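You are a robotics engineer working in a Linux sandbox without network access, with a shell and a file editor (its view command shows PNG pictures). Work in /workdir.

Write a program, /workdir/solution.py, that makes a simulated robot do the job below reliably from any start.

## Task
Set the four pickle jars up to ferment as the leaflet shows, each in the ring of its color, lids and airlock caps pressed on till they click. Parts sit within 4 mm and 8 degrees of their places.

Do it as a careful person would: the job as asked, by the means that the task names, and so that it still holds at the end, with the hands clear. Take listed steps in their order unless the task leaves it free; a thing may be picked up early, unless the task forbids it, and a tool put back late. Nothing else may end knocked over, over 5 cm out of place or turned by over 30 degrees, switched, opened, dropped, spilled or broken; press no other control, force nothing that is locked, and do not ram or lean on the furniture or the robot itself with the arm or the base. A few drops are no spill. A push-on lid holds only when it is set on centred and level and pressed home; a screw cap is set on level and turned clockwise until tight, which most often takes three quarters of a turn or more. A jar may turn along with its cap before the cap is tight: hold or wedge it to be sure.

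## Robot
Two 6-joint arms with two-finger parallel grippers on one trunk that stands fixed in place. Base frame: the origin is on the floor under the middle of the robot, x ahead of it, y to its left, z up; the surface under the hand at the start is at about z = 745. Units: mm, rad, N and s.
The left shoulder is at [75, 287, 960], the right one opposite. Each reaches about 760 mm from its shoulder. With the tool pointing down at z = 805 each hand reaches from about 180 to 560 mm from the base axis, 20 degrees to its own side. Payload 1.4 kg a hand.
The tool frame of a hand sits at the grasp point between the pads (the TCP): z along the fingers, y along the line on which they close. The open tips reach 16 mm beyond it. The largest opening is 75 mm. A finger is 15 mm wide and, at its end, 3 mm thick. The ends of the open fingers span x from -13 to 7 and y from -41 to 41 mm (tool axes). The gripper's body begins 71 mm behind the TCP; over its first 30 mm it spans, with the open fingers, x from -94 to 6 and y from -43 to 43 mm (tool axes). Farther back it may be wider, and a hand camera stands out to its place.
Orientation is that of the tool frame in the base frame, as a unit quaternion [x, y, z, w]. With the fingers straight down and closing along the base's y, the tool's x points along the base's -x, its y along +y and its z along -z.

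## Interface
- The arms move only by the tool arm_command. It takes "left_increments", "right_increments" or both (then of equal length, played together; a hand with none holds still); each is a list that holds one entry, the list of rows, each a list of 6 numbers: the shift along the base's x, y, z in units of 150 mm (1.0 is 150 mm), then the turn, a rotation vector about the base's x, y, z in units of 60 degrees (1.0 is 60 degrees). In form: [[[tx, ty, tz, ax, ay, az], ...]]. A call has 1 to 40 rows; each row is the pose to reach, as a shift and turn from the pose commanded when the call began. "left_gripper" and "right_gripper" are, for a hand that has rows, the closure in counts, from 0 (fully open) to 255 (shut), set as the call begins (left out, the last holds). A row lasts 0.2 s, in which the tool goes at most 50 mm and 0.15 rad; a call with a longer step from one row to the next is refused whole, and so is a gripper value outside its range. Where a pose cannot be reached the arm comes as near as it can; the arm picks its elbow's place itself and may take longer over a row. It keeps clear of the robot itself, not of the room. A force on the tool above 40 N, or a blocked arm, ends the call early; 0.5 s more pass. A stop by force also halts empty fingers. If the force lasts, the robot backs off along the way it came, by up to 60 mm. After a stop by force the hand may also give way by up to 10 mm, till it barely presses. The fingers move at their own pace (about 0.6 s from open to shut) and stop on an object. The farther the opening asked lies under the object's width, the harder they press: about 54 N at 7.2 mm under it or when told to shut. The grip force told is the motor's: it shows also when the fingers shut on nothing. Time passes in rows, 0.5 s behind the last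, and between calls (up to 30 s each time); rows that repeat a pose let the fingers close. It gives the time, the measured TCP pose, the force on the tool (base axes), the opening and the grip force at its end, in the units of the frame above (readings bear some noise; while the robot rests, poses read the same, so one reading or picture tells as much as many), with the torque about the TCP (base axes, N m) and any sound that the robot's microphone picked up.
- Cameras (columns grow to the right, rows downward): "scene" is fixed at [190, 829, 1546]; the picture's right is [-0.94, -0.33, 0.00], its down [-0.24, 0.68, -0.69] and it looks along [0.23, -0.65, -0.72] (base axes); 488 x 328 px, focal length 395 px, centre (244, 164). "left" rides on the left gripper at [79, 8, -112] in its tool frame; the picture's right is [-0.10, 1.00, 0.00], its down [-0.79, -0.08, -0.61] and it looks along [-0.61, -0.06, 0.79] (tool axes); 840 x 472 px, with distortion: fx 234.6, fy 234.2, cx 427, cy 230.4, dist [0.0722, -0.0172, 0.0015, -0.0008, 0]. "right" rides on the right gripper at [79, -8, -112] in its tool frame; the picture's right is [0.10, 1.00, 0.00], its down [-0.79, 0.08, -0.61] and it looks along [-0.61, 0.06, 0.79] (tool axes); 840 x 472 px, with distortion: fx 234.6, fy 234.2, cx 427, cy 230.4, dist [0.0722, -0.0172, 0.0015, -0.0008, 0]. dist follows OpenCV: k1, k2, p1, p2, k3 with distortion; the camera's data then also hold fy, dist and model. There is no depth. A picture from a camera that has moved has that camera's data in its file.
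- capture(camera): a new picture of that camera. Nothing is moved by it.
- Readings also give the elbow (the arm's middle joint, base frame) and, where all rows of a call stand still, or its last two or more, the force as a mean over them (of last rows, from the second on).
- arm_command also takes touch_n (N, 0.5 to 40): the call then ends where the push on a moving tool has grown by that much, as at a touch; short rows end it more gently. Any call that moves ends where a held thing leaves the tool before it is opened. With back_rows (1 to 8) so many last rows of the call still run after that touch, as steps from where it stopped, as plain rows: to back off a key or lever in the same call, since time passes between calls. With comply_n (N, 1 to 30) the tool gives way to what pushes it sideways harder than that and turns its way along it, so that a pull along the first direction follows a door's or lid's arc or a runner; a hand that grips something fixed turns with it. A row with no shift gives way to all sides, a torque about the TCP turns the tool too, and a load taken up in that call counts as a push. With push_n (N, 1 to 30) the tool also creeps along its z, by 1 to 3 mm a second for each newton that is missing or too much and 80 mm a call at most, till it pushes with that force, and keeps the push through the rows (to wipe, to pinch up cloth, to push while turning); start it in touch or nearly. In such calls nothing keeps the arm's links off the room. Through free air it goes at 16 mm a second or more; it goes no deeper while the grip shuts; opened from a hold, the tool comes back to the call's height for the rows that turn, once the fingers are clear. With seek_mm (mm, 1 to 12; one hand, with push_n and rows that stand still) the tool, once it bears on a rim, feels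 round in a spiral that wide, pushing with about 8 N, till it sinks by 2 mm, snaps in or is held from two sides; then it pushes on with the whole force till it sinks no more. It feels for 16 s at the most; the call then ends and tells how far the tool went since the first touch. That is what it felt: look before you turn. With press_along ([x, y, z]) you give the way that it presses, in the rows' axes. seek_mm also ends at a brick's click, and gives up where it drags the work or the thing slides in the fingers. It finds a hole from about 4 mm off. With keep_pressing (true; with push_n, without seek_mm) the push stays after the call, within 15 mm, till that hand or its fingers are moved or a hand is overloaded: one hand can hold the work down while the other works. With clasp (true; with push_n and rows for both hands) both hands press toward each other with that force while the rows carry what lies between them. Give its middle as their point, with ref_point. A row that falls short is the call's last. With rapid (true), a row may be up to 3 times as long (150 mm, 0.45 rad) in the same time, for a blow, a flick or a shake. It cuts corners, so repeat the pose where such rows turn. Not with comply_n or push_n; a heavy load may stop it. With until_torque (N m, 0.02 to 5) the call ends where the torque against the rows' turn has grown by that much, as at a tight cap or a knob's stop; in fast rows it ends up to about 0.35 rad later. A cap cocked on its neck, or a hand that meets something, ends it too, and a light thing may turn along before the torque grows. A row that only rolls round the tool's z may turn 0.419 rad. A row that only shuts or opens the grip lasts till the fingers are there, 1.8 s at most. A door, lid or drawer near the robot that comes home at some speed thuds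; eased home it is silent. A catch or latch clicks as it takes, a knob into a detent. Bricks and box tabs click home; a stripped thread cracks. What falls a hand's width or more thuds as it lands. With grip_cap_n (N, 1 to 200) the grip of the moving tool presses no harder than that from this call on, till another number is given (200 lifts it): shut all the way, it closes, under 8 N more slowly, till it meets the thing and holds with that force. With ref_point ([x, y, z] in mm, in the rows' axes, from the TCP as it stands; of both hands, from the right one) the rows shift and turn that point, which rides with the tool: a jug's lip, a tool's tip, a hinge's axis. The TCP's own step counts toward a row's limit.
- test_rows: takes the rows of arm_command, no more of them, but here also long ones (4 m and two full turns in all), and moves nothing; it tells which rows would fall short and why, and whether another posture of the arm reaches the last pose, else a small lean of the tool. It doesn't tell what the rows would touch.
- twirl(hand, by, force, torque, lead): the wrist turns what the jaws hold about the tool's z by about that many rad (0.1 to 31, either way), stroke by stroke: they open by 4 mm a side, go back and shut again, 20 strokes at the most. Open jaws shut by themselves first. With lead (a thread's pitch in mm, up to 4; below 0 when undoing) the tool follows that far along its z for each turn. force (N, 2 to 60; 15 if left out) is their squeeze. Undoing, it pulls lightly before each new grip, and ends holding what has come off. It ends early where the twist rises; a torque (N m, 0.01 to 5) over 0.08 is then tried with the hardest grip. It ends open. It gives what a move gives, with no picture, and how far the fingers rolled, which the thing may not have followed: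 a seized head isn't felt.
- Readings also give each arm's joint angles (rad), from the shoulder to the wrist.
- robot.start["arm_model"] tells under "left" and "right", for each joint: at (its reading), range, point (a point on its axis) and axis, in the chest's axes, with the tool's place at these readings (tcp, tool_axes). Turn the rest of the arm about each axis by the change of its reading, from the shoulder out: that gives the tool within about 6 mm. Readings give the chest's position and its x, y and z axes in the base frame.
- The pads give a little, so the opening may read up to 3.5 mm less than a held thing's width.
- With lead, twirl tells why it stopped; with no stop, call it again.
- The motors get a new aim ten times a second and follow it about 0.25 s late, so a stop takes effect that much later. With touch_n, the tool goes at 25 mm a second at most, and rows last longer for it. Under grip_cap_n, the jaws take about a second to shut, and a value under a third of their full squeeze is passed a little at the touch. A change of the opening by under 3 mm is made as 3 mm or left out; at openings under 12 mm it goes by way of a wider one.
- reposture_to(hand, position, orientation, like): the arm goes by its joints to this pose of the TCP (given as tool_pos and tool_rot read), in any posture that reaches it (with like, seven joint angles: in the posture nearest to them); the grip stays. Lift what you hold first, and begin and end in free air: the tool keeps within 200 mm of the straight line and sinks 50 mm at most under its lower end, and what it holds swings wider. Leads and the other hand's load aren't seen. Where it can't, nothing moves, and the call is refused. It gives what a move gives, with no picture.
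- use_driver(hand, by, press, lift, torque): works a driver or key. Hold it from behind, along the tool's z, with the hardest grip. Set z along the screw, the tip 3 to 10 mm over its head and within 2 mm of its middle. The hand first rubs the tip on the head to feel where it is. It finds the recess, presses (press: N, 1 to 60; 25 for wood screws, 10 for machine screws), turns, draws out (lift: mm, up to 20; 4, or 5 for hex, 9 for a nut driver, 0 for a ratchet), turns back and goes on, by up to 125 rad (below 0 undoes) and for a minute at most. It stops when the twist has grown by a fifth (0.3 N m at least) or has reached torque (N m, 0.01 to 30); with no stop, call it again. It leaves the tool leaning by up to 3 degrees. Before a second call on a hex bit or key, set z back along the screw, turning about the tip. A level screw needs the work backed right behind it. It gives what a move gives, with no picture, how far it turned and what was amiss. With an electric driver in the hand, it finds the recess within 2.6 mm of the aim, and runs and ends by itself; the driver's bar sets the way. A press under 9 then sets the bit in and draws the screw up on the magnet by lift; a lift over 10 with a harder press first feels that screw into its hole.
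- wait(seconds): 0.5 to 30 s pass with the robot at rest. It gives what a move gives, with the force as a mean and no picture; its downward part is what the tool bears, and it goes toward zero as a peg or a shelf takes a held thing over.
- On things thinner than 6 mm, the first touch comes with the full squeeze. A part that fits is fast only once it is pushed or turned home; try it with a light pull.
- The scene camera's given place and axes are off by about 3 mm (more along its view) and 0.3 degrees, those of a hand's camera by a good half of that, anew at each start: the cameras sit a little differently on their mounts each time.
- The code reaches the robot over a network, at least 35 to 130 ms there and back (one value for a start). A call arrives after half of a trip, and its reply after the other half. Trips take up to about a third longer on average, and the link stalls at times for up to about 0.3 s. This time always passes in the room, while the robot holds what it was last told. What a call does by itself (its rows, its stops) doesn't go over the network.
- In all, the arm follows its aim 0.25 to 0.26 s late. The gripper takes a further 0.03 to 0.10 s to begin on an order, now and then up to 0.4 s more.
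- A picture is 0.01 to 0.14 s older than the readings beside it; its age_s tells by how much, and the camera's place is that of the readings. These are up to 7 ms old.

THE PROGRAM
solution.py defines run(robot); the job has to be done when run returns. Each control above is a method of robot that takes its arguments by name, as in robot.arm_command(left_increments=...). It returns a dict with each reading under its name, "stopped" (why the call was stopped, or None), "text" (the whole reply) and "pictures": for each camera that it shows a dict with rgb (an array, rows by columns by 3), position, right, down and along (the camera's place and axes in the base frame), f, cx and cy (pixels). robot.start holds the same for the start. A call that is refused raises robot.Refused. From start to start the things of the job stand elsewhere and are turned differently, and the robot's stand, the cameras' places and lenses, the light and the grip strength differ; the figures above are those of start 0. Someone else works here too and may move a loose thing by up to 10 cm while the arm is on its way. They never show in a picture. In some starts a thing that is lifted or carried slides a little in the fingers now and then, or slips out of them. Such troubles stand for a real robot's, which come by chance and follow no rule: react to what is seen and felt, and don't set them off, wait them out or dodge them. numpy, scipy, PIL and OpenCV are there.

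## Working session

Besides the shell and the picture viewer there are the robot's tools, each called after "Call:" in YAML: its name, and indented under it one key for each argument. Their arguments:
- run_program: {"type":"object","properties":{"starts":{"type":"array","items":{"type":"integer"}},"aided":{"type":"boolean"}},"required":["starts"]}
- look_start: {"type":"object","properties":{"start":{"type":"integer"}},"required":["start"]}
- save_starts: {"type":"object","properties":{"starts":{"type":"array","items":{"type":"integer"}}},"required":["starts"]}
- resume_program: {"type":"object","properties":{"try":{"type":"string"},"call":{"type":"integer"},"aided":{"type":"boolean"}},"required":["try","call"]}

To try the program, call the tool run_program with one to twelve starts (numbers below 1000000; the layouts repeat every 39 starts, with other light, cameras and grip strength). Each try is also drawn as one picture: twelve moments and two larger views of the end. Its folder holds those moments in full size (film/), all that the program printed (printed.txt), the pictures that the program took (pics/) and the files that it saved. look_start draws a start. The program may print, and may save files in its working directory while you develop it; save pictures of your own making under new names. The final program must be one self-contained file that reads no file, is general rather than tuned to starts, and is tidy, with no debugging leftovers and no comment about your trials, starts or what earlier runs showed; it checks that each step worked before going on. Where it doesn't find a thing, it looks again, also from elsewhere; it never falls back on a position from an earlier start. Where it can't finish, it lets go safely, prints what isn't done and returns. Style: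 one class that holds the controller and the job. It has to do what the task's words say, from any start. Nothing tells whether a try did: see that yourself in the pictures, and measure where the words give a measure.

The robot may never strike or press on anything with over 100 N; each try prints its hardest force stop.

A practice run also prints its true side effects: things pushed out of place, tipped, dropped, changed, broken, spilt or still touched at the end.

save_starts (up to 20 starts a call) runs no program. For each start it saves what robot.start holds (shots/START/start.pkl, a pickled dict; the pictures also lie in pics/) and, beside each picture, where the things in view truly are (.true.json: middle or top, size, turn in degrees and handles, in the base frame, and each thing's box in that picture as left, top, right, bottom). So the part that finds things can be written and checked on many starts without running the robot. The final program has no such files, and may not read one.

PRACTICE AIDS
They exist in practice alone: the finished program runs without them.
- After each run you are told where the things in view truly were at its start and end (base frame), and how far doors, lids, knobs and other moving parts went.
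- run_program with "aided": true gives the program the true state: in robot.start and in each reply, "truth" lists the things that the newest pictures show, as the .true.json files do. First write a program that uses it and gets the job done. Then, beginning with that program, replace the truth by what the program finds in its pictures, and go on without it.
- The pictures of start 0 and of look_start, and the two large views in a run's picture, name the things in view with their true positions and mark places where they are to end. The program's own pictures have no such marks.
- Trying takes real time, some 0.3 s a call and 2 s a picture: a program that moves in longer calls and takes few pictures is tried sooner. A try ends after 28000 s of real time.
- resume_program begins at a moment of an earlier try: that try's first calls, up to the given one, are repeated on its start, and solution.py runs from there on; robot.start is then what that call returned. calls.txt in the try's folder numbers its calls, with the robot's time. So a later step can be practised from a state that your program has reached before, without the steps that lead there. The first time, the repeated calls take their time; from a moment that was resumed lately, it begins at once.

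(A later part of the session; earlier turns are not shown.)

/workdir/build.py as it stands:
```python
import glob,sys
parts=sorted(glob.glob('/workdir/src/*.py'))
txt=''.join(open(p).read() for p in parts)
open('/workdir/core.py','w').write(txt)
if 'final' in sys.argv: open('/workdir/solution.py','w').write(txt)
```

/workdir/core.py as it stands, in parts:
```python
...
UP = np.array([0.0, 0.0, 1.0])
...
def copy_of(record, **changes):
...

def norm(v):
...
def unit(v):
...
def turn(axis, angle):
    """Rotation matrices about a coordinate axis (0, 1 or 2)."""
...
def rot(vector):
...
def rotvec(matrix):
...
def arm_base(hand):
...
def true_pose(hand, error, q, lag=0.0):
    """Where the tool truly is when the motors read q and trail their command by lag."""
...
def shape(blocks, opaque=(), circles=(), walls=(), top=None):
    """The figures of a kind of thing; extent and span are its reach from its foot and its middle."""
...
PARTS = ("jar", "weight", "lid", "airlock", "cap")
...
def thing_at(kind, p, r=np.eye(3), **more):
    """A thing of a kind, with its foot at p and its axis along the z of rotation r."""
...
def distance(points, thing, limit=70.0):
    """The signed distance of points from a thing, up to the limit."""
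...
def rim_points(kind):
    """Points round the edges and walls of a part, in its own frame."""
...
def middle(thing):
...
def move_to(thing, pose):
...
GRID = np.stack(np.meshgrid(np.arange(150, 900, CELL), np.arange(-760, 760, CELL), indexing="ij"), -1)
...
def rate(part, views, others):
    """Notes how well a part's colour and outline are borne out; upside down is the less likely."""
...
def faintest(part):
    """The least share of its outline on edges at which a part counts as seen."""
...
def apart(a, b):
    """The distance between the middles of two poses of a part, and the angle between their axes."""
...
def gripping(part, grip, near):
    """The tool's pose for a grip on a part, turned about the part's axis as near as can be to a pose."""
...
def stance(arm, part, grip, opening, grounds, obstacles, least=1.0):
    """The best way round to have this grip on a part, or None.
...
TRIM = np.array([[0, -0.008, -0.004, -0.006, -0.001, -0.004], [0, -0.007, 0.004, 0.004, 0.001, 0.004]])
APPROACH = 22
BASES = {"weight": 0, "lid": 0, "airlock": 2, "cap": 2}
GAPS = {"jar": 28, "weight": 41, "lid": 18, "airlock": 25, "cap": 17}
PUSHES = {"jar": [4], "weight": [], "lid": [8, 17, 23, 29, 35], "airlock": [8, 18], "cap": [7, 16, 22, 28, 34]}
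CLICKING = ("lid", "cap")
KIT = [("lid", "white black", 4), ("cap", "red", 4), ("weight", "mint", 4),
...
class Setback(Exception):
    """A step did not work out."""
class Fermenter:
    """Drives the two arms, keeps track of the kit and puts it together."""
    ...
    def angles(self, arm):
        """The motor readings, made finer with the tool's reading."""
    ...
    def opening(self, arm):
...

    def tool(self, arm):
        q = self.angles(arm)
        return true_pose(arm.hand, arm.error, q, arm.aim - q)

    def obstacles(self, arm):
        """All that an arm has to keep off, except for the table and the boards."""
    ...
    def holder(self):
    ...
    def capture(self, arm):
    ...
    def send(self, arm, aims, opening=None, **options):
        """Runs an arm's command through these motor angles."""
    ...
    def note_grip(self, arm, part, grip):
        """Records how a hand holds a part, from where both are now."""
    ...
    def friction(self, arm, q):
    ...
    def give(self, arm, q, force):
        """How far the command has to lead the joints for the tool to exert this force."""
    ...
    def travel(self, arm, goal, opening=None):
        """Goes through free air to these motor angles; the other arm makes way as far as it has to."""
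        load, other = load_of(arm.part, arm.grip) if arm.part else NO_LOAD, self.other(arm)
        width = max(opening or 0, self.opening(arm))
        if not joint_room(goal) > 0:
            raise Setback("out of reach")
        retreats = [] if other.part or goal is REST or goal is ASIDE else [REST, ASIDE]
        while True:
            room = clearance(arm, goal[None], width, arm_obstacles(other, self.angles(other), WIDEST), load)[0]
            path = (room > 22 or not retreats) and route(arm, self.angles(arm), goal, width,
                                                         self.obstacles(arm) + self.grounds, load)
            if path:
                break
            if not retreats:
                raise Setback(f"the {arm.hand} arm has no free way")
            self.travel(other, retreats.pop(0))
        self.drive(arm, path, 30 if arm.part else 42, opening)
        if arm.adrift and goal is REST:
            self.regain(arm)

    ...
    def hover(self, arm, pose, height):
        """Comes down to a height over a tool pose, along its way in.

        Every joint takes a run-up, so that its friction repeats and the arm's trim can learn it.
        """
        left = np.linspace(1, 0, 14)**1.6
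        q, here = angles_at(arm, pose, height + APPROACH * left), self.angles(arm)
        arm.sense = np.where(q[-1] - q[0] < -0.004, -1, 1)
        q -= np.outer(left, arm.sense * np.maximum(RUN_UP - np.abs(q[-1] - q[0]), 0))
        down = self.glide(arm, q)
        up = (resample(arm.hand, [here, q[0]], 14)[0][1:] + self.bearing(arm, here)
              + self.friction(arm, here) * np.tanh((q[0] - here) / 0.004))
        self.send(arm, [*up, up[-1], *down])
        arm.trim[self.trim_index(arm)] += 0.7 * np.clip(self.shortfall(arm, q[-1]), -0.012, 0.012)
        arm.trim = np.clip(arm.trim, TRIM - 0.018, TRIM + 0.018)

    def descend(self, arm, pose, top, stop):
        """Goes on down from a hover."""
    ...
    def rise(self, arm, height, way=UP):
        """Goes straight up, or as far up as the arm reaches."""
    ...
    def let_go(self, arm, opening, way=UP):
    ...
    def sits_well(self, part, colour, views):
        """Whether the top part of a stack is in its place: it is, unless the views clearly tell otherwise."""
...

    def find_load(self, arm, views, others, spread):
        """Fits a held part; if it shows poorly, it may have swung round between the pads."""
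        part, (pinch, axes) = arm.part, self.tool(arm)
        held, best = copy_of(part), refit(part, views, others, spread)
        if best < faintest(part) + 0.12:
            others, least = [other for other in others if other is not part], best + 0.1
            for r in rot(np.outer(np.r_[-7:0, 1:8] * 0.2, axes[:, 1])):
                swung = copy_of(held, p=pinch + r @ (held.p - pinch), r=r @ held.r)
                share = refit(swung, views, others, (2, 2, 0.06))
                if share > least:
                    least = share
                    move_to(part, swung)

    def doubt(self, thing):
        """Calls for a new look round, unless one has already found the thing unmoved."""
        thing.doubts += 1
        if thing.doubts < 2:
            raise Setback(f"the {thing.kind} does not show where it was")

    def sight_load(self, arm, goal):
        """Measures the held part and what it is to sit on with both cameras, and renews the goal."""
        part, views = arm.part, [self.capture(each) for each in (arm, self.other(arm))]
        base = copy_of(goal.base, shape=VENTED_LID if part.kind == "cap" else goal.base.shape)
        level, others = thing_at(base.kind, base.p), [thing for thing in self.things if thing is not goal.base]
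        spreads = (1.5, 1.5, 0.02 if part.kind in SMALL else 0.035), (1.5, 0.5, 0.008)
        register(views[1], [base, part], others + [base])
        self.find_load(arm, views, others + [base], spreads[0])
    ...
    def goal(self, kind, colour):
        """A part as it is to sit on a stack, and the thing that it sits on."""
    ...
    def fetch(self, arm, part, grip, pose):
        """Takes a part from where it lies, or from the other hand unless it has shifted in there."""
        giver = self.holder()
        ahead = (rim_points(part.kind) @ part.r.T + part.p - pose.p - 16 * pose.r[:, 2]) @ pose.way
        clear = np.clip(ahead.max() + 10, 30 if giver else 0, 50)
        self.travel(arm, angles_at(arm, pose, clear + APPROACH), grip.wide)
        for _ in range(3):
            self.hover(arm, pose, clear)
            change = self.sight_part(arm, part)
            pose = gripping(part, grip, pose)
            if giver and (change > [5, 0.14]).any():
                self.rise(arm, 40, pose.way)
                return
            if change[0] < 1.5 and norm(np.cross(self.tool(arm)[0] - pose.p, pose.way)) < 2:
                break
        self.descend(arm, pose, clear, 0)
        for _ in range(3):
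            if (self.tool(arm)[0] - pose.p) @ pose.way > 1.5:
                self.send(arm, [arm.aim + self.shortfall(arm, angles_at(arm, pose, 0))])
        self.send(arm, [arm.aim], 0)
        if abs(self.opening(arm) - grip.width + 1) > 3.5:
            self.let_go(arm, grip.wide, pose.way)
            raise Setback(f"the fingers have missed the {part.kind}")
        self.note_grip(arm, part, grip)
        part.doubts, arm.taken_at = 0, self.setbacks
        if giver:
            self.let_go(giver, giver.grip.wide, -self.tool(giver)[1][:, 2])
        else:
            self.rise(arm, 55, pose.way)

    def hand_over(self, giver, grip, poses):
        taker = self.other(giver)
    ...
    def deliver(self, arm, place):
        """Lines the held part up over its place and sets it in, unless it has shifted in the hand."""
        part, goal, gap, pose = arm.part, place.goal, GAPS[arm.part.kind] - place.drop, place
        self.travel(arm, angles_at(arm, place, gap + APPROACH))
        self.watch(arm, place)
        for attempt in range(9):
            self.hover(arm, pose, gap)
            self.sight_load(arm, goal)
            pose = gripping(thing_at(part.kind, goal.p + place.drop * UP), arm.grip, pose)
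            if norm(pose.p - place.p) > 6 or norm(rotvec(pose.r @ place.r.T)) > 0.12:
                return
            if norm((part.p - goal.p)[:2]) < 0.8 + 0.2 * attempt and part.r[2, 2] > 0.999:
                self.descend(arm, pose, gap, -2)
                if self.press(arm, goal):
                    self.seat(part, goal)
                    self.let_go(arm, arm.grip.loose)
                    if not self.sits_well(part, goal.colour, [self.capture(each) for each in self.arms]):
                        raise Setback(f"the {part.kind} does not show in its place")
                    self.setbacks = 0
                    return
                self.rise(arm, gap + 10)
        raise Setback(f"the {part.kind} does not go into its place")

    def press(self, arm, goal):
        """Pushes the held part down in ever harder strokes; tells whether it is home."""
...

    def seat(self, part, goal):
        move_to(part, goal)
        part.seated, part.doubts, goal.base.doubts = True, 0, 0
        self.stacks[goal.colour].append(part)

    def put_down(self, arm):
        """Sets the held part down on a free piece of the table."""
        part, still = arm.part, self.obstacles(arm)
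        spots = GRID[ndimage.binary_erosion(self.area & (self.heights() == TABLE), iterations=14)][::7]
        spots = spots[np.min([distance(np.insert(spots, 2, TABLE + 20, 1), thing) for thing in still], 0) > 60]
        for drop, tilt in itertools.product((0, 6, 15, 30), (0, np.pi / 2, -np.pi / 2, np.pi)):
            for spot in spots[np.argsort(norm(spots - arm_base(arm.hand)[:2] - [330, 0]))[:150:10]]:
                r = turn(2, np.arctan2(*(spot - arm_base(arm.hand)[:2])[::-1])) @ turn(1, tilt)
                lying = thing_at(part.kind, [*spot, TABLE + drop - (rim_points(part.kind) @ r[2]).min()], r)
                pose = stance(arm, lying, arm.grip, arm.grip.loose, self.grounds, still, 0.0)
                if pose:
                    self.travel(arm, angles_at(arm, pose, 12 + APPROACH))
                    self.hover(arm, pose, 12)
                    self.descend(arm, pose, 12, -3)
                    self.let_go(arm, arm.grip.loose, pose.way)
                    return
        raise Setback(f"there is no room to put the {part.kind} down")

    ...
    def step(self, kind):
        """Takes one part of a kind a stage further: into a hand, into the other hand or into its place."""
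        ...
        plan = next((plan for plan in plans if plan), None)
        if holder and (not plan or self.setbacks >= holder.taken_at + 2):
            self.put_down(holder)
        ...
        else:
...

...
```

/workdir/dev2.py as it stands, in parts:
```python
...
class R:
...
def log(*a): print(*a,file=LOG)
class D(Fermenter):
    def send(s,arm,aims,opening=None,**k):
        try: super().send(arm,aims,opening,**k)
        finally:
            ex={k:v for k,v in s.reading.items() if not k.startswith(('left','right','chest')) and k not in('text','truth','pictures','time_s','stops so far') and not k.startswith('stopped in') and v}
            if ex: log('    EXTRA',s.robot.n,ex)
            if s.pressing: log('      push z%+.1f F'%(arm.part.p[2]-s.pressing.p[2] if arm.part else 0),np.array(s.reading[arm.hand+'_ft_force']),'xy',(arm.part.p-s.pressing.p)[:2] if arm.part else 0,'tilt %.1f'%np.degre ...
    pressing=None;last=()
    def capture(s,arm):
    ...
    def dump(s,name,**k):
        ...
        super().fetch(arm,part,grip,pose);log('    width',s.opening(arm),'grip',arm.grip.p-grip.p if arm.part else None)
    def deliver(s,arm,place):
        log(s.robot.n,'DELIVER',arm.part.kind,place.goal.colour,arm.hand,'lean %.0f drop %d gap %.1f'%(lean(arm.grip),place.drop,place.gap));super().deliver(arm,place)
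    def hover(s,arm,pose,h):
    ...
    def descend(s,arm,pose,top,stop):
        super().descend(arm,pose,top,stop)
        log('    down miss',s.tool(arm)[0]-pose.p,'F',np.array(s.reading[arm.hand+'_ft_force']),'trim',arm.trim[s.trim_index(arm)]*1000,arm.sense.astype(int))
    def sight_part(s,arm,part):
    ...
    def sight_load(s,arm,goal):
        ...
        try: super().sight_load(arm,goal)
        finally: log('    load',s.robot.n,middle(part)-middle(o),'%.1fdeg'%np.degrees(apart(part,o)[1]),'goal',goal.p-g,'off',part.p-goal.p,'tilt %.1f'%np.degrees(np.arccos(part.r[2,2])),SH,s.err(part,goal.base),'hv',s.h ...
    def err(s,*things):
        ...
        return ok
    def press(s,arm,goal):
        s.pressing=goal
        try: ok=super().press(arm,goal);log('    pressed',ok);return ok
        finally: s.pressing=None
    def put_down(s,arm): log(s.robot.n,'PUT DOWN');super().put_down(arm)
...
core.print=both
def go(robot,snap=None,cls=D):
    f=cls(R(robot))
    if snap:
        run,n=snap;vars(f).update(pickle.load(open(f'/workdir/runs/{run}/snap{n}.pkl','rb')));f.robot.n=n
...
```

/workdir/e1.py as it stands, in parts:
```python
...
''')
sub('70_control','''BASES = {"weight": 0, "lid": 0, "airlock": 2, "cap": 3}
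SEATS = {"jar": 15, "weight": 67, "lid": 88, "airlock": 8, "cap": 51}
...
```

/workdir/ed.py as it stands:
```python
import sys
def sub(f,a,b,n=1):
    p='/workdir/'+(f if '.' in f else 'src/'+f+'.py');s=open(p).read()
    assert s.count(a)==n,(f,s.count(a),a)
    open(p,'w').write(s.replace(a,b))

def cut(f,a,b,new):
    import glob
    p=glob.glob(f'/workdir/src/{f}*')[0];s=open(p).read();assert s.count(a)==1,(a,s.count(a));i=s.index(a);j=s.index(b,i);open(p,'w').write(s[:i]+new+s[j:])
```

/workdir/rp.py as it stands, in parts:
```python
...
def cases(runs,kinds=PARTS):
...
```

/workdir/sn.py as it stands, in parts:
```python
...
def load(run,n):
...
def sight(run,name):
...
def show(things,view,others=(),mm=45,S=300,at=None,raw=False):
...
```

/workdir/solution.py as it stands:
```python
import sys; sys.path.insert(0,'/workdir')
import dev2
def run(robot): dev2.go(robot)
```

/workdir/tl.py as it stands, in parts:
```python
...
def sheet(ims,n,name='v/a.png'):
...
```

```bash
cd /workdir && cat > e2.py <<'E'
from ed import sub,cut
cut('75_look','    def find_load(','    def doubt(self','''    def find_load(self, arm, views, others, spread):
        """Fits a held part; where it shows poorly, it may have slid or swung between the pads."""
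        part, (pinch, axes) = arm.part, self.tool(arm)
        held, share = copy_of(part), refit(part, views, others, spread)
        if share < faintest(part) + 0.08:
            others, least = [other for other in others if other is not part], max(share, faintest(part)) + 0.07
            down = unit(axes[:, 1] * axes[2, 1] - UP)
            slid = [copy_of(held, p=held.p + by * down) for by in np.arange(8, part.shape.height / 2, 8)]
            swung = [copy_of(held, p=pinch + r @ (held.p - pinch), r=r @ held.r)
                     for r in rot(np.outer(np.r_[-7:0, 1:8] * 0.2, axes[:, 1]))]
            for pose in slid + swung:
                share = refit(pose, views, others, (2, 2, 0.06))
                if share > least:
                    least = share
                    move_to(part, pose)

    def check_load(self, arm):
        """Looks whether a part that was just lifted has shifted much in the fingers."""
        held = copy_of(arm.part)
        self.find_load(arm, [self.capture(arm)], self.things, (1, 1, 0.02))
        if (apart(arm.part, held) > [6, 0.15]).any():
            self.note_grip(arm, arm.part, arm.grip)
        else:
            move_to(arm.part, held)

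''')
sub('85_act','''            self.rise(arm, 55, pose.way)
''','''            self.rise(arm, 55, pose.way)
            self.check_load(arm)
''')
cut('85_act','        for attempt in range(9):','    def seat(self','''        hovering, aside = False, np.zeros(3)
        for attempt in range(14):
            self.sight_load(arm, goal)
            pose = gripping(thing_at(part.kind, goal.p + aside + place.drop * UP), arm.grip, pose)
            if norm(pose.p - place.p) > 7 or norm(rotvec(pose.r @ place.r.T)) > 0.12:
                return
            lined_up = norm((part.p - goal.p - aside)[:2]) < min(0.6 + 0.2 * attempt, 2) and part.r[2, 2] > 0.999
            if not (hovering and lined_up):
                self.hover(arm, pose, gap)
                hovering = True
            elif self.insert(arm, pose, goal, place.drop):
                self.seat(part, goal)
                self.let_go(arm, arm.grip.loose)
                if not self.sits_well(part, goal.colour, [self.capture(each) for each in self.arms]):
                    raise Setback(f"the {part.kind} does not show in its place")
                self.setbacks = 0
                return
            else:
                self.rise(arm, goal.p[2] + GAPS[part.kind] + APPROACH - part.p[2])
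                hovering, aside = False, self.random.normal(0, [0.6, 0.6, 0])
        raise Setback(f"the {part.kind} does not go into its place")

    def insert(self, arm, pose, goal, drop):
        """Lowers the held part into its place and presses it home; tells whether it got there.

        It goes on only once it is past the rim, as the soft arm drags sideways what stops it.
        """
        part, gap, self.sounds = arm.part, GAPS[arm.part.kind], []
        self.descend(arm, pose, gap - drop, gap - drop - ENTRY)
        if part.p[2] > goal.p[2] + gap - ENTRY + 3.5 and norm((part.p - goal.p)[:2]) < 4.5:
            self.push(arm, NUDGES[part.kind])
        if part.p[2] > goal.p[2] + gap - ENTRY + 3.5:
            return False
        self.descend(arm, pose, gap - drop - ENTRY, -2)
        for force in PUSHES[part.kind]:
            if "snap" not in "".join(self.sounds) and abs(part.p[2] - goal.p[2]) < (5 if force > 10 else 12):
                self.push(arm, force)
        if part.kind in CLICKING:
            return "snap" in "".join(self.sounds)
        return part.p[2] < goal.p[2] + (17 if part.kind == "weight" else 3.5)

    def push(self, arm, force):
        """One stroke down and back that ends in about this force (N)."""
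        q = self.angles(arm)
        lead = self.give(arm, q, -force * UP)
        peak = q + lead + self.friction(arm, q) * np.tanh(lead / 0.02)
        self.send(arm, [*np.linspace(arm.aim, peak, 4)[1:], peak, peak, *np.linspace(peak, arm.aim, 3)[1:]])

''')
sub('70_control','APPROACH = 22\n','APPROACH, ENTRY = 22, 15\n')
sub('70_control','CLICKING = (','NUDGES = {"jar": 3, "weight": 2, "lid": 7, "airlock": 4, "cap": 7}\nCLICKING = (')
sub('70_control','width = max(opening or 0, self.opening(arm))','width = opening or self.opening(arm)')
sub('dev2.py','''    def press(s,arm,goal):
        s.pressing=goal
        try: ok=super().press(arm,goal);log('    pressed',ok);return ok
''','''    def check_load(s,arm):
        old=copy.deepcopy(s.things);part=arm.part;o=Record(**vars(part));SH.clear();super().check_load(arm)
        log('    lift',s.robot.n,middle(part)-middle(o),'%.1fdeg'%np.degrees(apart(part,o)[1]),SH[:1],max(SH),len(SH));s.dump(f'sight{s.robot.n}',views=s.last[-1:],old=old,things=s.things,focus=[part])
    def push(s,arm,force):
        s.force=force
        try: super().push(arm,force)
        finally: s.force=0
    force=0
    def insert(s,arm,pose,goal,drop):
        s.pressing=goal
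        try: ok=super().insert(arm,pose,goal,drop);log('    pressed',ok);return ok
''')
sub('dev2.py',"log('      push z%+.1f F'%(arm.part.p[2]-s.pressing.p[2] if arm.part else 0)","log('      push%d z%+.1f F'%(s.force,arm.part.p[2]-s.pressing.p[2] if arm.part else 0)")
sub('dev2.py',"        log('    down miss',s.tool","        if not s.pressing: log('    down miss',s.tool")
sub('dev2.py',"'tilt %.1f'%np.degrees(np.arccos(part.r[2,2])),SH,s.err","'tilt %.1f'%np.degrees(np.arccos(part.r[2,2])),SH if len(SH)<3 else (SH[0],max(SH[1:-1]),SH[-1]),s.err")
sub('dev2.py',"pressing=None;last=()","pressing=None;last=();hv=0")
E
python3 e2.py && python3 build.py && cat > t52.py <<'E'
from rp import *
import core,time
# replay find_load on dumps
run=sys.argv[1]
for c in cases([run],['jar']):
    if c.n not in map(int,sys.argv[2:]): continue
    for V in (c.views[:1],c.views):
        f=Fermenter.__new__(Fermenter);v=c.views[0];err=load(run,48).arms[v.hand=='right'].error
        f.tool=lambda a:true_pose(v.hand,err,v.q,v.lag);part=copy_of(c.part);arm=Record(part=part);SH=[]
        def refit(t,*a):
            r=_r(t,*a);SH.append(int(r*100));return r
        _r=core.refit;core.refit=refit;t=time.time()
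        f.find_load(arm,V,[t for t in c.things if t is not c.part],(1.5,1.5,0.035));core.refit=_r
        print(c.n,len(V),SH,middle(part)-middle(c.part),np.degrees(apart(part,c.part)[1]).round(),'%.1fs'%(time.time()-t))
E
OMP_NUM_THREADS=1 python3 t52.py 028_start71 210 240 244 59 2>&1 | tail -12
```

```text
59 1 [58] [-0.85  0.2  -4.53] 3.0 0.0s
59 2 [58] [-0.94  0.02 -4.51] 3.0 0.0s
210 1 [48, 45, 42, 49, 41, 46, 47, 38, 35, 37, 37, 48, 45, 44, 51, 50, 37, 48, 38, 43, 41] [ 5.01 -3.03 -1.71] 4.0 0.5s
210 2 [33, 37, 36, 34, 34, 39, 38, 35, 33, 31, 37, 35, 34, 38, 40, 41, 40, 34, 31, 32, 38] [1.55 0.52 1.76] 2.0 1.0s
240 1 [42, 45, 41, 46, 42, 44, 47, 34, 32, 39, 40, 40, 42, 39, 51, 46, 52, 47, 49, 42, 46] [-4.97  2.92 -0.27] 39.0 0.5s
240 2 [33, 35, 37, 33, 35, 38, 42, 28, 28, 27, 28, 34, 32, 35, 36, 42, 37, 43, 40, 41, 33] [0.23 1.85 1.76] 1.0 1.0s
244 1 [40, 43, 49, 43, 45, 39, 47, 37, 42, 44, 45, 50, 40, 39, 43, 43, 48, 42, 45, 49, 44] [  4.84 -12.7   -1.77] 47.0 0.5s
244 2 [40, 40, 34, 36, 36, 36, 38, 33, 35, 30, 29, 34, 36, 37, 39, 38, 36, 42, 43, 40, 33] [ 1.8  -6.82 -3.81] 3.0 0.9s
```

```bash
cd /workdir && cat > t53.py <<'E'
from rp import *
run='028_start71';ims=[]
for c in cases([run],['jar']):
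    if c.n not in (210,240): continue
    d=sight(run,'sight%d'%c.n);print([t for t in d.truth if 'cabbage' in t['name']],middle(c.part),c.part.r[:,2])
    v=c.views[0];err=load(run,48).arms[0].error;p,ax=true_pose(v.hand,err,v.q,v.lag);down=unit(ax[:,1]*ax[2,1]-UP);held=c.part;R=[]
    O=[t for t in c.things if t is not held]
    for by in np.arange(0,50,8):
        for a in np.r_[-5:6]*0.2:
            r=rot(a*ax[:,1]);tip=p+12*ax[:,2];q=copy_of(held,p=tip+r@(held.p-by*held.r[:,2]-tip),r=r@held.r)
            s=refit(q,c.views,O,(2,2,0.06));R.append((s,by,a,q))
    R.sort(key=lambda x:-x[0]);print([(int(s*100),int(by),round(a,1),middle(q).round(),round(float(rate(q,c.views,O).match),2)) for s,by,a,q in R[:5]])
    ims+=[show([R[0][3]],v,O,mm=75) for v in c.views]
sheet(ims,4)
E
OMP_NUM_THREADS=1 python3 t53.py 2>&1 | tail -12 | cut -c1-600
```

```text
[{'name': 'cabbage pickle jar', 'centre': [449.0, 112.0, 816.0], 'size': [60.0, 60.0, 98.0], 'yaw': 141.0, 'tilt': 21, 'foot_top_z': [757.0, 875.0]}] [461.75  83.56 862.33] [-0.11 -0.12  0.99]
[(63, 40, np.float64(0.4), array([447.,  99., 815.]), 0.43), (63, 48, np.float64(0.2), array([447.,  99., 815.]), 0.45), (63, 48, np.float64(0.6), array([447.,  99., 816.]), 0.44), (61, 48, np.float64(0.4), array([448., 100., 816.]), 0.43), (45, 16, np.float64(0.2), array([454.,  91., 845.]), 0.21)]
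[{'name': 'cabbage pickle jar', 'centre': [442.0, 74.0, 834.0], 'size': [60.0, 60.0, 98.0], 'yaw': 135.0, 'tilt': 45, 'foot_top_z': [776.0, 892.0]}] [471.22  42.66 867.61] [-0.17  0.02  0.99]
[(67, 48, np.float64(1.0), array([441.,  63., 834.]), 0.37), (67, 48, np.float64(0.8), array([442.,  64., 833.]), 0.38), (50, 48, np.float64(0.6), array([451.,  58., 825.]), 0.46), (47, 40, np.float64(1.0), array([449.,  57., 845.]), 0.26), (46, 40, np.float64(0.8), array([452.,  57., 846.]), 0.27)]
```

View /workdir/v/a.png

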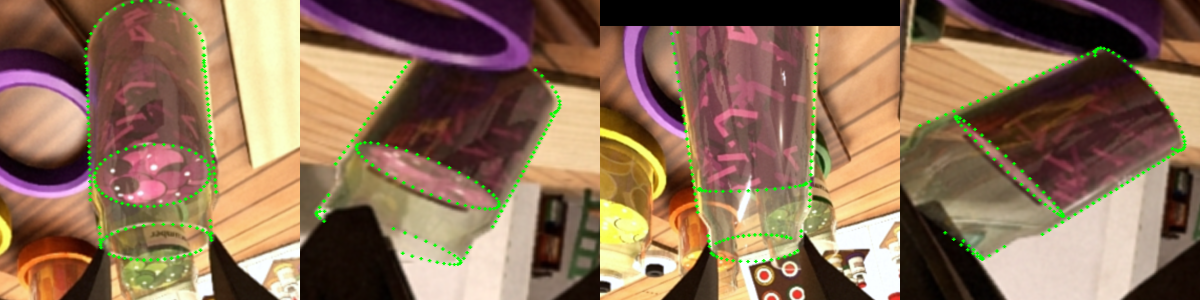

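```bash
cd /workdir && cat > e3.py <<'E'
from ed import sub,cut
cut('75_look','    def find_load(','    def check_load(','''    def find_load(self, arm, views, others, spread):
        """Fits a held part; where it shows poorly, it may have slid and swung between the pads."""
        part, (p, axes) = arm.part, self.tool(arm)
        held, share, sound = copy_of(part), refit(part, views, others, spread), self.grips_well(arm, arm.grip)
        if sound and share > faintest(part) + 0.08:
            return
        others, least = [other for other in others if other is not part], max(share + 0.1, 0.55) * sound
        pinch, down = p + 12 * axes[:, 2], unit(axes[:, 1] * axes[2, 1] - UP)
        for by, r in itertools.product(np.arange(0, part.shape.height / 2, 8),
                                       rot(np.outer(np.arange(-7, 8) * 0.2, axes[:, 1]))):
            pose = copy_of(held, p=pinch + r @ (held.p + by * down - pinch), r=r @ held.r)
            share = refit(pose, views, others, (2, 2, 0.06))
            if share > least:
                least = share
                move_to(part, pose)

''')
sub('70_control','''    def tool(self, arm):''','''    def grips_well(self, arm, grip):
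        return abs(self.opening(arm) - grip.width + 1) < 3.5

    def tool(self, arm):''')
sub('85_act','if abs(self.opening(arm) - grip.width + 1) > 3.5:','if not self.grips_well(arm, grip):')
sub('85_act','''        if holder and (not plan or self.setbacks >= holder.taken_at + 2):''','''        if holder and not (plan and self.grips_well(holder, holder.grip) and self.setbacks < holder.taken_at + 2):''')
sub('85_act','''            if norm(pose.p - place.p) > 7 or norm(rotvec(pose.r @ place.r.T)) > 0.12:
''','''            shifted = norm(pose.p - place.p) > 7 or norm(rotvec(pose.r @ place.r.T)) > 0.12
            if shifted or not self.grips_well(arm, arm.grip):
''')
cut('85_act','        """Sets the held part down on a free piece','                pose = stance(arm, lying','''        """Sets the held part down on a free and level place near by."""
        part, still, heights, base = arm.part, self.obstacles(arm), self.heights(), arm_base(arm.hand)
        level = ndimage.minimum_filter(heights * self.area, 29) == ndimage.maximum_filter(heights, 29)
        spots = np.dstack([GRID, heights])[level][::7]
        spots = spots[np.min([distance(spots + 20 * UP, thing) for thing in still], 0) > 55]
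        spots = spots[np.argsort(norm(spots - base - [330, 0, -200]) + norm(spots - part.p) / 2)[:150:10]]
        for drop, tilt in itertools.product((0, 6, 15, 30), (0, np.pi / 2, -np.pi / 2, np.pi)):
            for spot in spots:
                r = turn(2, np.arctan2(*(spot - base)[1::-1])) @ turn(1, tilt)
                lying = thing_at(part.kind, spot + UP * (drop - (rim_points(part.kind) @ r[2]).min()), r)
''')
sub('70_control','''        self.send(arm, [*up, up[-1], *down])
''','''        self.send(arm, [*up, up[-1], *down])
        if norm(self.tool(arm)[0] - pose.p - height * pose.way) > 16 and not arm.adrift:
            raise Setback(f"something holds the {arm.hand} hand back")
''')
E
python3 e3.py && python3 build.py && sed -i 's/f.tool=lambda/f.grips_well=lambda *a:c.n<100;f.tool=lambda/; s/arm=Record(part=part)/arm=Record(part=part,grip=0)/; s/print(c.n,len(V),SH,/print(c.n,len(V),sorted(SH)[-6:],middle(part),/' t52.py && OMP_NUM_THREADS=1 python3 t52.py 028_start71 210 240 244 59 2>&1 | tail -12
```

```text
59 1 [58] [531.61 -47.5  825.82] [-0.85  0.2  -4.53] 3.0 0.0s
59 2 [58] [531.51 -47.68 825.84] [-0.94  0.02 -4.51] 3.0 0.1s
210 1 [51, 52, 52, 53, 60, 66] [446.17 100.12 816.75] [-15.58  16.56 -45.58] 20.0 2.6s
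210 2 [45, 45, 46, 59, 64, 64] [447.36  99.06 815.58] [-14.39  15.5  -46.75] 20.0 4.9s
240 1 [52, 52, 53, 53, 53, 53] [471.08  38.33 855.39] [ -0.14  -4.32 -12.22] 25.0 2.7s
240 2 [46, 48, 48, 67, 68, 69] [441.63  64.39 833.3 ] [-29.59  21.73 -34.31] 53.0 4.7s
244 1 [51, 51, 51, 53, 54, 57] [424.5   50.71 832.81] [-32.02  22.37 -27.28] 65.0 2.6s
244 2 [45, 45, 46, 61, 64, 64] [423.06  51.79 830.71] [-33.46  23.44 -29.38] 59.0 4.6s
```

```bash
cd /workdir && python3 - <<'E'
from ed import sub
sub('dev2.py','''        try: super().send(arm,aims,opening,**k)
''','''        if s.drop_at is not None and arm.part and len(aims)>3:
            n=max(1,int(len(aims)*s.drop_at));s.drop_at=None;super().send(arm,aims[:n]);log('    FORCED DROP at',middle(arm.part))
            super().send(arm,[arm.aim]*2,min(75,s.opening(arm)+12));super().send(arm,[arm.aim],0);aims=aims[n:]
        try: super().send(arm,aims,opening,**k)
''')
sub('dev2.py',"    def deliver(s,arm,place):\n","""    drop_at=None;drops={}
    def deliver(s,arm,place):
        key=(arm.part.kind,sum(len(x)>PARTS.index(arm.part.kind) for x in s.stacks.values()))
        if key in s.drops: s.drop_at=s.drops.pop(key)
""")
sub('dev2.py',"def go(robot,snap=None,cls=D):\n    f=cls(R(robot))\n","""def go(robot,snap=None,cls=D,drops=()):
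    f=cls(R(robot));start=int(os.getcwd().split('start')[-1]);rs=np.random.default_rng(start)
    if start in drops: f.drops={(k,int(rs.integers(4))):rs.choice([0,0,0.3,0.5,0.7]) for k in PARTS};log('DROPS',f.drops)
""")
E
cat > solution.py <<'E'
import sys
sys.path.insert(0,'/workdir')
import dev2
def run(robot): dev2.go(robot,drops=(41,42,45,47))
E
```

```text
(no output)
```

Call:
run_program:
  starts: [41,42,45,47,65,71,77]
  aided: true

```text
start 41: the program ran to its end; ended at 1131 s after 538 calls; force stops 0; side effects: pj lemon on the floor; picture: runs/029_start41/film.png
truly, at the start (base frame, mm): fermenting caddy middle [490.0, -50.0, 762.0], turned -90.0 degrees; cucumber pickle jar middle [571.0, 213.0, 804.0], turned 117.0 degrees; pickling weight middle [464.0, 239.0, 768.0], turned -80.0 degrees; airlock middle [348.0, -487.0, 775.0], turned -170.0 degrees; carrot pickle jar middle [473.0, 396.0, 801.0], turned -5.0 degrees; pickling weight middle [363.0, 105.0, 768.0], turned -143.0 degrees; airlock middle [535.0, -491.0, 775.0], turned -44.0 degrees; cabbage pickle jar middle [585.0, 358.0, 804.0], turned 85.0 degrees; pickling weight middle [348.0, 309.0, 768.0], turned 93.0 degrees; airlock middle [633.0, -472.0, 775.0], turned 1.0 degrees; lemon pickle jar middle [462.0, 148.0, 804.0], turned -50.0 degrees; pickling weight middle [370.0, 190.0, 768.0], turned 79.0 degrees; airlock middle [448.0, -505.0, 775.0], turned -45.0 degrees; fermenting lid middle [560.0, -250.0, 768.0], turned -90.0 degrees; airlock cap middle [329.0, -219.0, 759.0], turned 155.0 degrees; fermenting lid middle [557.0, -328.0, 768.0], turned -104.0 degrees
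truly, at the end (base frame, mm): fermenting caddy middle [490.0, -50.0, 762.0], turned -90.0 degrees; cucumber pickle jar middle [539.0, 0.0, 809.0], turned 98.0 degrees; pickling weight middle [464.0, 239.0, 768.0], turned -80.0 degrees; airlock middle [348.0, -487.0, 775.0], turned -170.0 degrees; carrot pickle jar middle [540.0, -101.0, 809.0], turned -97.0 degrees; pickling weight middle [363.0, 105.0, 768.0], turned -143.0 degrees; airlock middle [535.0, -491.0, 775.0], turned -44.0 degrees; cabbage pickle jar middle [439.0, -1.0, 809.0], turned 45.0 degrees; pickling weight middle [348.0, 309.0, 768.0], turned 93.0 degrees; airlock middle [633.0, -472.0, 775.0], turned 1.0 degrees; pickling weight middle [370.0, 190.0, 768.0], turned 79.0 degrees; fermenting lid middle [560.0, -250.0, 768.0], turned -90.0 degrees; airlock cap middle [329.0, -219.0, 759.0], turned 155.0 degrees; fermenting lid middle [557.0, -328.0, 768.0], turned -104.0 degrees; airlock cap middle [405.0, -278.0, 761.0], turned -90.0 degrees; fermenting lid middle [477.0, -208.0, 768.0], turned -107.0 degrees
Setback: the jar has slipped out of the left hand
Setback: no jar is to be seen within reach
Setback: no jar is to be seen within reach
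Setback: no jar is to be seen within reach
Setback: no jar is to be seen within reach
Setback: no jar is to be seen within reach
Setback: no jar is to be seen within reach
Setback: no jar is to be seen within reach
Setback: no jar is to be seen within reach
Not done in the green ring: weight, lid, airlock, cap
Not done in the orange ring: weight, lid, airlock, cap
Not done in the purple ring: weight, lid, airlock, cap
Not done in the yellow ring: jar, weight, lid, airlock, cap
END [1, 1, 1, 0] calls 538 t 1130 cpu 146

start 42: the program ran to its end; ended at 1062 s after 509 calls; force stops 0; side effects: pj carrot on the floor; picture: runs/029_start42/film.png
truly, at the start (base frame, mm): fermenting caddy middle [392.0, 1.0, 762.0], turned -94.0 degrees; cucumber pickle jar middle [564.0, 279.0, 804.0], turned -83.0 degrees; pickling weight middle [453.0, 287.0, 768.0], turned 163.0 degrees; airlock middle [541.0, -420.0, 785.0], turned -57.0 degrees; carrot pickle jar middle [420.0, 379.0, 804.0], turned 48.0 degrees; pickling weight middle [345.0, 176.0, 768.0], turned 108.0 degrees; airlock middle [484.0, -451.0, 775.0], turned 28.0 degrees; cabbage pickle jar middle [521.0, 407.0, 804.0], turned -7.0 degrees; pickling weight middle [334.0, 435.0, 764.0], turned -11.0 degrees; airlock middle [401.0, -393.0, 785.0], turned -166.0 degrees; lemon pickle jar middle [461.0, 200.0, 804.0], turned 159.0 degrees; pickling weight middle [606.0, 419.0, 766.0], turned -133.0 degrees; airlock middle [612.0, -402.0, 775.0], turned -16.0 degrees; fermenting lid middle [576.0, -189.0, 768.0], turned 157.0 degrees; airlock cap middle [364.0, -186.0, 761.0], turned -86.0 degrees; fermenting lid middle [561.0, -304.0, 768.0], turned -95.0 degrees
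truly, at the end (base frame, mm): fermenting caddy middle [392.0, 1.0, 762.0], turned -94.0 degrees; cucumber pickle jar middle [444.0, 48.0, 809.0], turned -113.0 degrees; pickling weight middle [453.0, 287.0, 768.0], turned 163.0 degrees; airlock middle [541.0, -420.0, 785.0], turned -57.0 degrees; airlock middle [484.0, -451.0, 775.0], turned 28.0 degrees; cabbage pickle jar middle [344.0, 54.0, 809.0], turned -47.0 degrees; pickling weight middle [334.0, 435.0, 764.0], turned -11.0 degrees; airlock middle [401.0, -393.0, 785.0], turned -166.0 degrees; lemon pickle jar middle [339.0, -46.0, 809.0], turned 119.0 degrees; pickling weight middle [606.0, 419.0, 766.0], turned -132.0 degrees; airlock middle [612.0, -402.0, 775.0], turned -16.0 degrees; fermenting lid middle [576.0, -189.0, 768.0], turned 157.0 degrees; airlock cap middle [364.0, -186.0, 761.0], turned -86.0 degrees; fermenting lid middle [561.0, -304.0, 768.0], turned -95.0 degrees; airlock cap middle [412.0, -228.0, 761.0], turned -95.0 degrees; fermenting lid middle [480.0, -206.0, 768.0], turned -95.0 degrees
Setback: the jar has slipped out of the left hand
Setback: no jar is to be seen within reach
Setback: no jar is to be seen within reach
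Setback: no jar is to be seen within reach
Setback: no jar is to be seen within reach
Setback: no jar is to be seen within reach
Setback: no jar is to be seen within reach
Setback: no jar is to be seen within reach
Setback: no jar is to be seen within reach
Not done in the green ring: weight, lid, airlock, cap
Not done in the orange ring: jar, weight, lid, airlock, cap
Not done in the purple ring: weight, lid, airlock, cap
Not done in the yellow ring: weight, lid, airlock, cap
END [1, 0, 1, 1] calls 509 t 1062 cpu 135

start 45: the program ran to its end; ended at 1814 s after 867 calls; force stops 0; side effects: none; picture: runs/029_start45/film.png
truly, at the start (base frame, mm): fermenting caddy middle [388.0, 66.0, 762.0], turned 177.0 degrees; cucumber pickle jar middle [528.0, 333.0, 804.0], turned -85.0 degrees; pickling weight middle [428.0, 334.0, 768.0], turned -61.0 degrees; airlock middle [388.0, -298.0, 785.0], turned 93.0 degrees; carrot pickle jar middle [446.0, 430.0, 804.0], turned -110.0 degrees; pickling weight middle [407.0, 238.0, 768.0], turned 5.0 degrees; airlock middle [402.0, -397.0, 775.0], turned 53.0 degrees; cabbage pickle jar middle [555.0, 416.0, 804.0], turned 171.0 degrees; pickling weight middle [357.0, 396.0, 768.0], turned 91.0 degrees; airlock middle [273.0, -329.0, 760.0], turned 91.0 degrees; lemon pickle jar middle [521.0, 244.0, 804.0], turned -120.0 degrees; pickling weight middle [305.0, 300.0, 768.0], turned -127.0 degrees; airlock middle [567.0, -376.0, 775.0], turned -172.0 degrees; fermenting lid middle [566.0, -154.0, 767.0], turned -66.0 degrees; airlock cap middle [274.0, -125.0, 758.0], turned 18.0 degrees; fermenting lid middle [545.0, -239.0, 768.0], turned 3.0 degrees
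truly, at the end (base frame, mm): fermenting caddy middle [388.0, 66.0, 762.0], turned 177.0 degrees; cucumber pickle jar middle [434.0, 13.0, 809.0], turned -165.0 degrees; pickling weight middle [432.0, 13.0, 839.0], turned -103.0 degrees; airlock middle [434.0, 13.0, 886.0], turned 87.0 degrees; carrot pickle jar middle [335.0, 20.0, 809.0], turned -169.0 degrees; pickling weight middle [441.0, 112.0, 839.0], turned -14.0 degrees; cabbage pickle jar middle [440.0, 112.0, 809.0], turned 131.0 degrees; pickling weight middle [335.0, 19.0, 839.0], turned 27.0 degrees; airlock middle [335.0, 20.0, 886.0], turned -87.0 degrees; airlock middle [441.0, 113.0, 886.0], turned -112.0 degrees; fermenting lid middle [335.0, 20.0, 861.0], turned -21.0 degrees; airlock cap middle [335.0, 20.0, 913.0], turned 118.0 degrees; fermenting lid middle [340.0, 119.0, 861.0], turned 52.0 degrees; airlock cap middle [441.0, 113.0, 913.0], turned 129.0 degrees; fermenting lid middle [440.0, 112.0, 861.0], turned 161.0 degrees; airlock cap middle [341.0, 119.0, 913.0], turned 152.0 degrees
Setback: the jar has slipped out of the left hand
Setback: the weight has slipped out of the left hand
Setback: the left arm has no free way
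Setback: the lid has slipped out of the right hand
Setback: the airlock has slipped out of the right hand
Setback: the cap has slipped out of the right hand
END [5, 5, 5, 5] calls 867 t 1814 cpu 182

start 47: the program ran to its end; ended at 2681 s after 1271 calls; force stops 0; side effects: none; picture: runs/029_start47/film.png
truly, at the start (base frame, mm): fermenting caddy middle [392.0, 47.0, 762.0], turned -104.0 degrees; cucumber pickle jar middle [464.0, 350.0, 804.0], turned -77.0 degrees; pickling weight middle [366.0, 313.0, 768.0], turned -127.0 degrees; airlock middle [263.0, -367.0, 785.0], turned 100.0 degrees; carrot pickle jar middle [357.0, 392.0, 804.0], turned 13.0 degrees; pickling weight middle [354.0, 227.0, 768.0], turned 119.0 degrees; airlock middle [540.0, -383.0, 775.0], turned -35.0 degrees; cabbage pickle jar middle [460.0, 440.0, 804.0], turned -82.0 degrees; pickling weight middle [262.0, 403.0, 768.0], turned -103.0 degrees; airlock middle [335.0, -335.0, 787.0], turned -90.0 degrees; lemon pickle jar middle [537.0, 233.0, 801.0], turned 142.0 degrees; pickling weight middle [246.0, 287.0, 768.0], turned -12.0 degrees; airlock middle [290.0, -314.0, 785.0], turned -87.0 degrees; fermenting lid middle [460.0, -150.0, 768.0], turned -90.0 degrees; airlock cap middle [225.0, -120.0, 758.0], turned 127.0 degrees; fermenting lid middle [502.0, -239.0, 768.0], turned 54.0 degrees
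truly, at the end (base frame, mm): fermenting caddy middle [393.0, 47.0, 762.0], turned -104.0 degrees; cucumber pickle jar middle [454.0, 84.0, 809.0], turned -82.0 degrees; pickling weight middle [454.0, 83.0, 839.0], turned -158.0 degrees; airlock middle [429.0, -14.0, 886.0], turned -151.0 degrees; carrot pickle jar middle [429.0, -14.0, 809.0], turned -50.0 degrees; pickling weight middle [427.0, -13.0, 839.0], turned 93.0 degrees; airlock middle [453.0, 84.0, 886.0], turned 26.0 degrees; cabbage pickle jar middle [356.0, 107.0, 809.0], turned -132.0 degrees; pickling weight middle [358.0, 107.0, 839.0], turned -106.0 degrees; airlock middle [356.0, 107.0, 886.0], turned 1.0 degrees; lemon pickle jar middle [332.0, 11.0, 809.0], turned 102.0 degrees; pickling weight middle [331.0, 12.0, 839.0], turned 7.0 degrees; airlock middle [332.0, 11.0, 886.0], turned -87.0 degrees; fermenting lid middle [332.0, 11.0, 861.0], turned -62.0 degrees; airlock cap middle [429.0, -14.0, 913.0], turned 68.0 degrees; fermenting lid middle [429.0, -14.0, 861.0], turned 159.0 degrees
Setback: the jar has slipped out of the left hand
Setback: the jar has to be taken anew
Setback: the weight has slipped out of the left hand
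Setback: the weight has slipped out of the left hand
Setback: stopped in row 20 (left hand): the arm was blocked (arm near the other arm); the commanded pose is now the measured one
Setback: the lid has slipped out of the right hand
Setback: no lid is to be seen within reach
Setback: the airlock has slipped out of the right hand
Setback: the cap has slipped out of the left hand
Setback: no cap is to be seen within reach
Setback: no cap is to be seen within reach
Setback: no cap is to be seen within reach
Setback: no cap is to be seen within reach
Setback: no cap is to be seen within reach
Setback: no cap is to be seen within reach
Setback: no cap is to be seen within reach
Setback: no cap is to be seen within reach
Not done in the yellow ring: cap
END [5, 5, 5, 4] calls 1271 t 2681 cpu 291

start 65: the program ran to its end; ended at 2067 s after 1005 calls; force stops 0; side effects: none; picture: runs/029_start65/film.png
truly, at the start (base frame, mm): fermenting caddy middle [492.0, -89.0, 762.0], turned -102.0 degrees; cucumber pickle jar middle [628.0, 229.0, 804.0], turned -72.0 degrees; pickling weight middle [533.0, 183.0, 768.0], turned 2.0 degrees; airlock middle [543.0, -460.0, 785.0], turned -160.0 degrees; carrot pickle jar middle [526.0, 305.0, 804.0], turned -97.0 degrees; pickling weight middle [434.0, 102.0, 768.0], turned -33.0 degrees; airlock middle [493.0, -539.0, 760.0], turned 9.0 degrees; cabbage pickle jar middle [615.0, 318.0, 804.0], turned -77.0 degrees; pickling weight middle [414.0, 315.0, 768.0], turned -46.0 degrees; airlock middle [404.0, -521.0, 785.0], turned 172.0 degrees; lemon pickle jar middle [524.0, 87.0, 804.0], turned 138.0 degrees; pickling weight middle [405.0, 226.0, 768.0], turned -75.0 degrees; airlock middle [656.0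, -538.0, 775.0], turned 61.0 degrees; fermenting lid middle [640.0, -262.0, 766.0], turned -16.0 degrees; airlock cap middle [420.0, -263.0, 761.0], turned -93.0 degrees; fermenting lid middle [679.0, -402.0, 764.0], turned 74.0 degrees
truly, at the end (base frame, mm): fermenting caddy middle [492.0, -88.0, 762.0], turned -102.0 degrees; cucumber pickle jar middle [552.0, -49.0, 809.0], turned -121.0 degrees; airlock middle [531.0, -147.0, 886.0], turned -111.0 degrees; carrot pickle jar middle [531.0, -147.0, 809.0], turned -137.0 degrees; pickling weight middle [531.0, -147.0, 839.0], turned -63.0 degrees; airlock middle [416.0, -330.0, 771.0], turned -118.0 degrees; cabbage pickle jar middle [453.0, -29.0, 809.0], turned -118.0 degrees; pickling weight middle [452.0, -30.0, 839.0], turned -96.0 degrees; airlock middle [552.0, -49.0, 886.0], turned -119.0 degrees; lemon pickle jar middle [427.0, -143.0, 816.0], turned 112.0 degrees; pickling weight middle [553.0, -50.0, 839.0], turned -95.0 degrees; airlock middle [453.0, -29.0, 886.0], turned 119.0 degrees; fermenting lid middle [453.0, -29.0, 861.0], turned -8.0 degrees; airlock cap middle [453.0, -29.0, 913.0], turned -73.0 degrees; fermenting lid middle [420.0, -166.0, 862.0], turned 106.0 degrees; airlock cap middle [531.0, -147.0, 913.0], turned -60.0 degrees
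Setback: the jar does not show where it was
Setback: the lid does not show where it was
Setback: right hand out of reach, approached as far as the arm can
Setback: something holds the right hand back
Setback: the airlock has to be taken anew
Setback: the fingers have missed the airlock
Setback: the fingers have missed the airlock
Setback: the fingers have missed the airlock
Setback: the fingers have missed the airlock
Setback: the airlock does not show where it was
Not done in the yellow ring: airlock, cap
END [5, 5, 5, 3] calls 1005 t 2067 cpu 213

start 71: the program ran to its end; ended at 1349 s after 648 calls; force stops 0; side effects: none; picture: runs/029_start71/film.png
truly, at the start (base frame, mm): fermenting caddy middle [485.0, 8.0, 762.0], turned -88.0 degrees; cucumber pickle jar middle [564.0, 299.0, 804.0], turned -86.0 degrees; pickling weight middle [405.0, 290.0, 768.0], turned -83.0 degrees; airlock middle [486.0, -440.0, 775.0], turned 26.0 degrees; carrot pickle jar middle [500.0, 433.0, 804.0], turned -171.0 degrees; pickling weight middle [318.0, 178.0, 764.0], turned 91.0 degrees; airlock middle [395.0, -401.0, 770.0], turned 31.0 degrees; cabbage pickle jar middle [588.0, 384.0, 804.0], turned -180.0 degrees; pickling weight middle [347.0, 422.0, 768.0], turned 84.0 degrees; airlock middle [413.0, -454.0, 775.0], turned 87.0 degrees; lemon pickle jar middle [483.0, 111.0, 792.0], turned -42.0 degrees; pickling weight middle [328.0, 330.0, 768.0], turned 116.0 degrees; airlock middle [546.0, -445.0, 775.0], turned 69.0 degrees; fermenting lid middle [581.0, -187.0, 768.0], turned -80.0 degrees; airlock cap middle [327.0, -151.0, 756.0], turned -94.0 degrees; fermenting lid middle [560.0, -290.0, 768.0], turned -90.0 degrees
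truly, at the end (base frame, mm): fermenting caddy middle [485.0, 9.0, 762.0], turned -88.0 degrees; cucumber pickle jar middle [534.0, 60.0, 809.0], turned -145.0 degrees; pickling weight middle [535.0, 59.0, 839.0], turned -111.0 degrees; airlock middle [535.0, 60.0, 886.0], turned 87.0 degrees; carrot pickle jar middle [538.0, -40.0, 809.0], turned 130.0 degrees; pickling weight middle [538.0, -39.0, 839.0], turned 47.0 degrees; airlock middle [437.0, -43.0, 886.0], turned 84.0 degrees; cabbage pickle jar middle [434.0, 57.0, 809.0], turned 142.0 degrees; pickling weight middle [434.0, 57.0, 839.0], turned 45.0 degrees; airlock middle [434.0, 57.0, 886.0], turned -172.0 degrees; lemon pickle jar middle [437.0, -43.0, 809.0], turned -36.0 degrees; pickling weight middle [437.0, -43.0, 839.0], turned 76.0 degrees; airlock middle [538.0, -40.0, 886.0], turned 120.0 degrees; fermenting lid middle [434.0, 57.0, 861.0], turned -40.0 degrees; airlock cap middle [535.0, 60.0, 913.0], turned -50.0 degrees; fermenting lid middle [534.0, 60.0, 861.0], turned -51.0 degrees
Setback: the weight does not show where it was
END [5, 5, 5, 5] calls 648 t 1349 cpu 111

start 77: the program ran to its end; ended at 1463 s after 700 calls; force stops 0; side effects: none; picture: runs/029_start77/film.png
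truly, at the start (base frame, mm): fermenting caddy middle [512.0, -83.0, 762.0], turned 79.0 degrees; cucumber pickle jar middle [613.0, 193.0, 804.0], turned -80.0 degrees; pickling weight middle [489.0, 157.0, 768.0], turned -165.0 degrees; airlock middle [677.0, -451.0, 775.0], turned 14.0 degrees; carrot pickle jar middle [524.0, 283.0, 804.0], turned -105.0 degrees; pickling weight middle [395.0, 121.0, 768.0], turned 17.0 degrees; airlock middle [590.0, -451.0, 785.0], turned 115.0 degrees; cabbage pickle jar middle [650.0, 323.0, 804.0], turned 172.0 degrees; pickling weight middle [412.0, 275.0, 768.0], turned 26.0 degrees; airlock middle [401.0, -418.0, 785.0], turned 82.0 degrees; lemon pickle jar middle [638.0, 107.0, 804.0], turned 80.0 degrees; pickling weight middle [388.0, 195.0, 768.0], turned 110.0 degrees; airlock middle [576.0, -544.0, 775.0], turned 142.0 degrees; fermenting lid middle [614.0, -264.0, 768.0], turned -58.0 degrees; airlock cap middle [381.0, -248.0, 756.0], turned -175.0 degrees; fermenting lid middle [631.0, -358.0, 768.0], turned 27.0 degrees
truly, at the end (base frame, mm): fermenting caddy middle [512.0, -83.0, 762.0], turned 79.0 degrees; cucumber pickle jar middle [453.0, -123.0, 809.0], turned -120.0 degrees; pickling weight middle [451.0, -123.0, 839.0], turned 166.0 degrees; airlock middle [677.0, -451.0, 775.0], turned 14.0 degrees; carrot pickle jar middle [471.0, -25.0, 809.0], turned -135.0 degrees; pickling weight middle [553.0, -143.0, 839.0], turned -14.0 degrees; airlock middle [590.0, -451.0, 785.0], turned 115.0 degrees; cabbage pickle jar middle [551.0, -143.0, 809.0], turned 132.0 degrees; pickling weight middle [472.0, -26.0, 839.0], turned -4.0 degrees; airlock middle [551.0, -143.0, 886.0], turned 122.0 degrees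; lemon pickle jar middle [570.0, -44.0, 809.0], turned 21.0 degrees; pickling weight middle [569.0, -45.0, 839.0], turned 71.0 degrees; airlock middle [570.0, -44.0, 886.0], turned -159.0 degrees; fermenting lid middle [570.0, -44.0, 861.0], turned -39.0 degrees; fermenting lid middle [551.0, -143.0, 861.0], turned 47.0 degrees; fermenting lid middle [471.0, -25.0, 861.0], turned -60.0 degrees
Setback: no airlock is to be seen within reach
Setback: no airlock is to be seen within reach
Setback: no airlock is to be seen within reach
Setback: no airlock is to be seen within reach
Setback: no airlock is to be seen within reach
Setback: no airlock is to be seen within reach
Setback: no airlock is to be seen within reach
Setback: no airlock is to be seen within reach
Not done in the green ring: airlock, cap
Not done in the orange ring: airlock, cap
Not done in the purple ring: cap
Not done in the yellow ring: cap
END [3, 3, 4, 4] calls 700 t 1462 cpu 172
```

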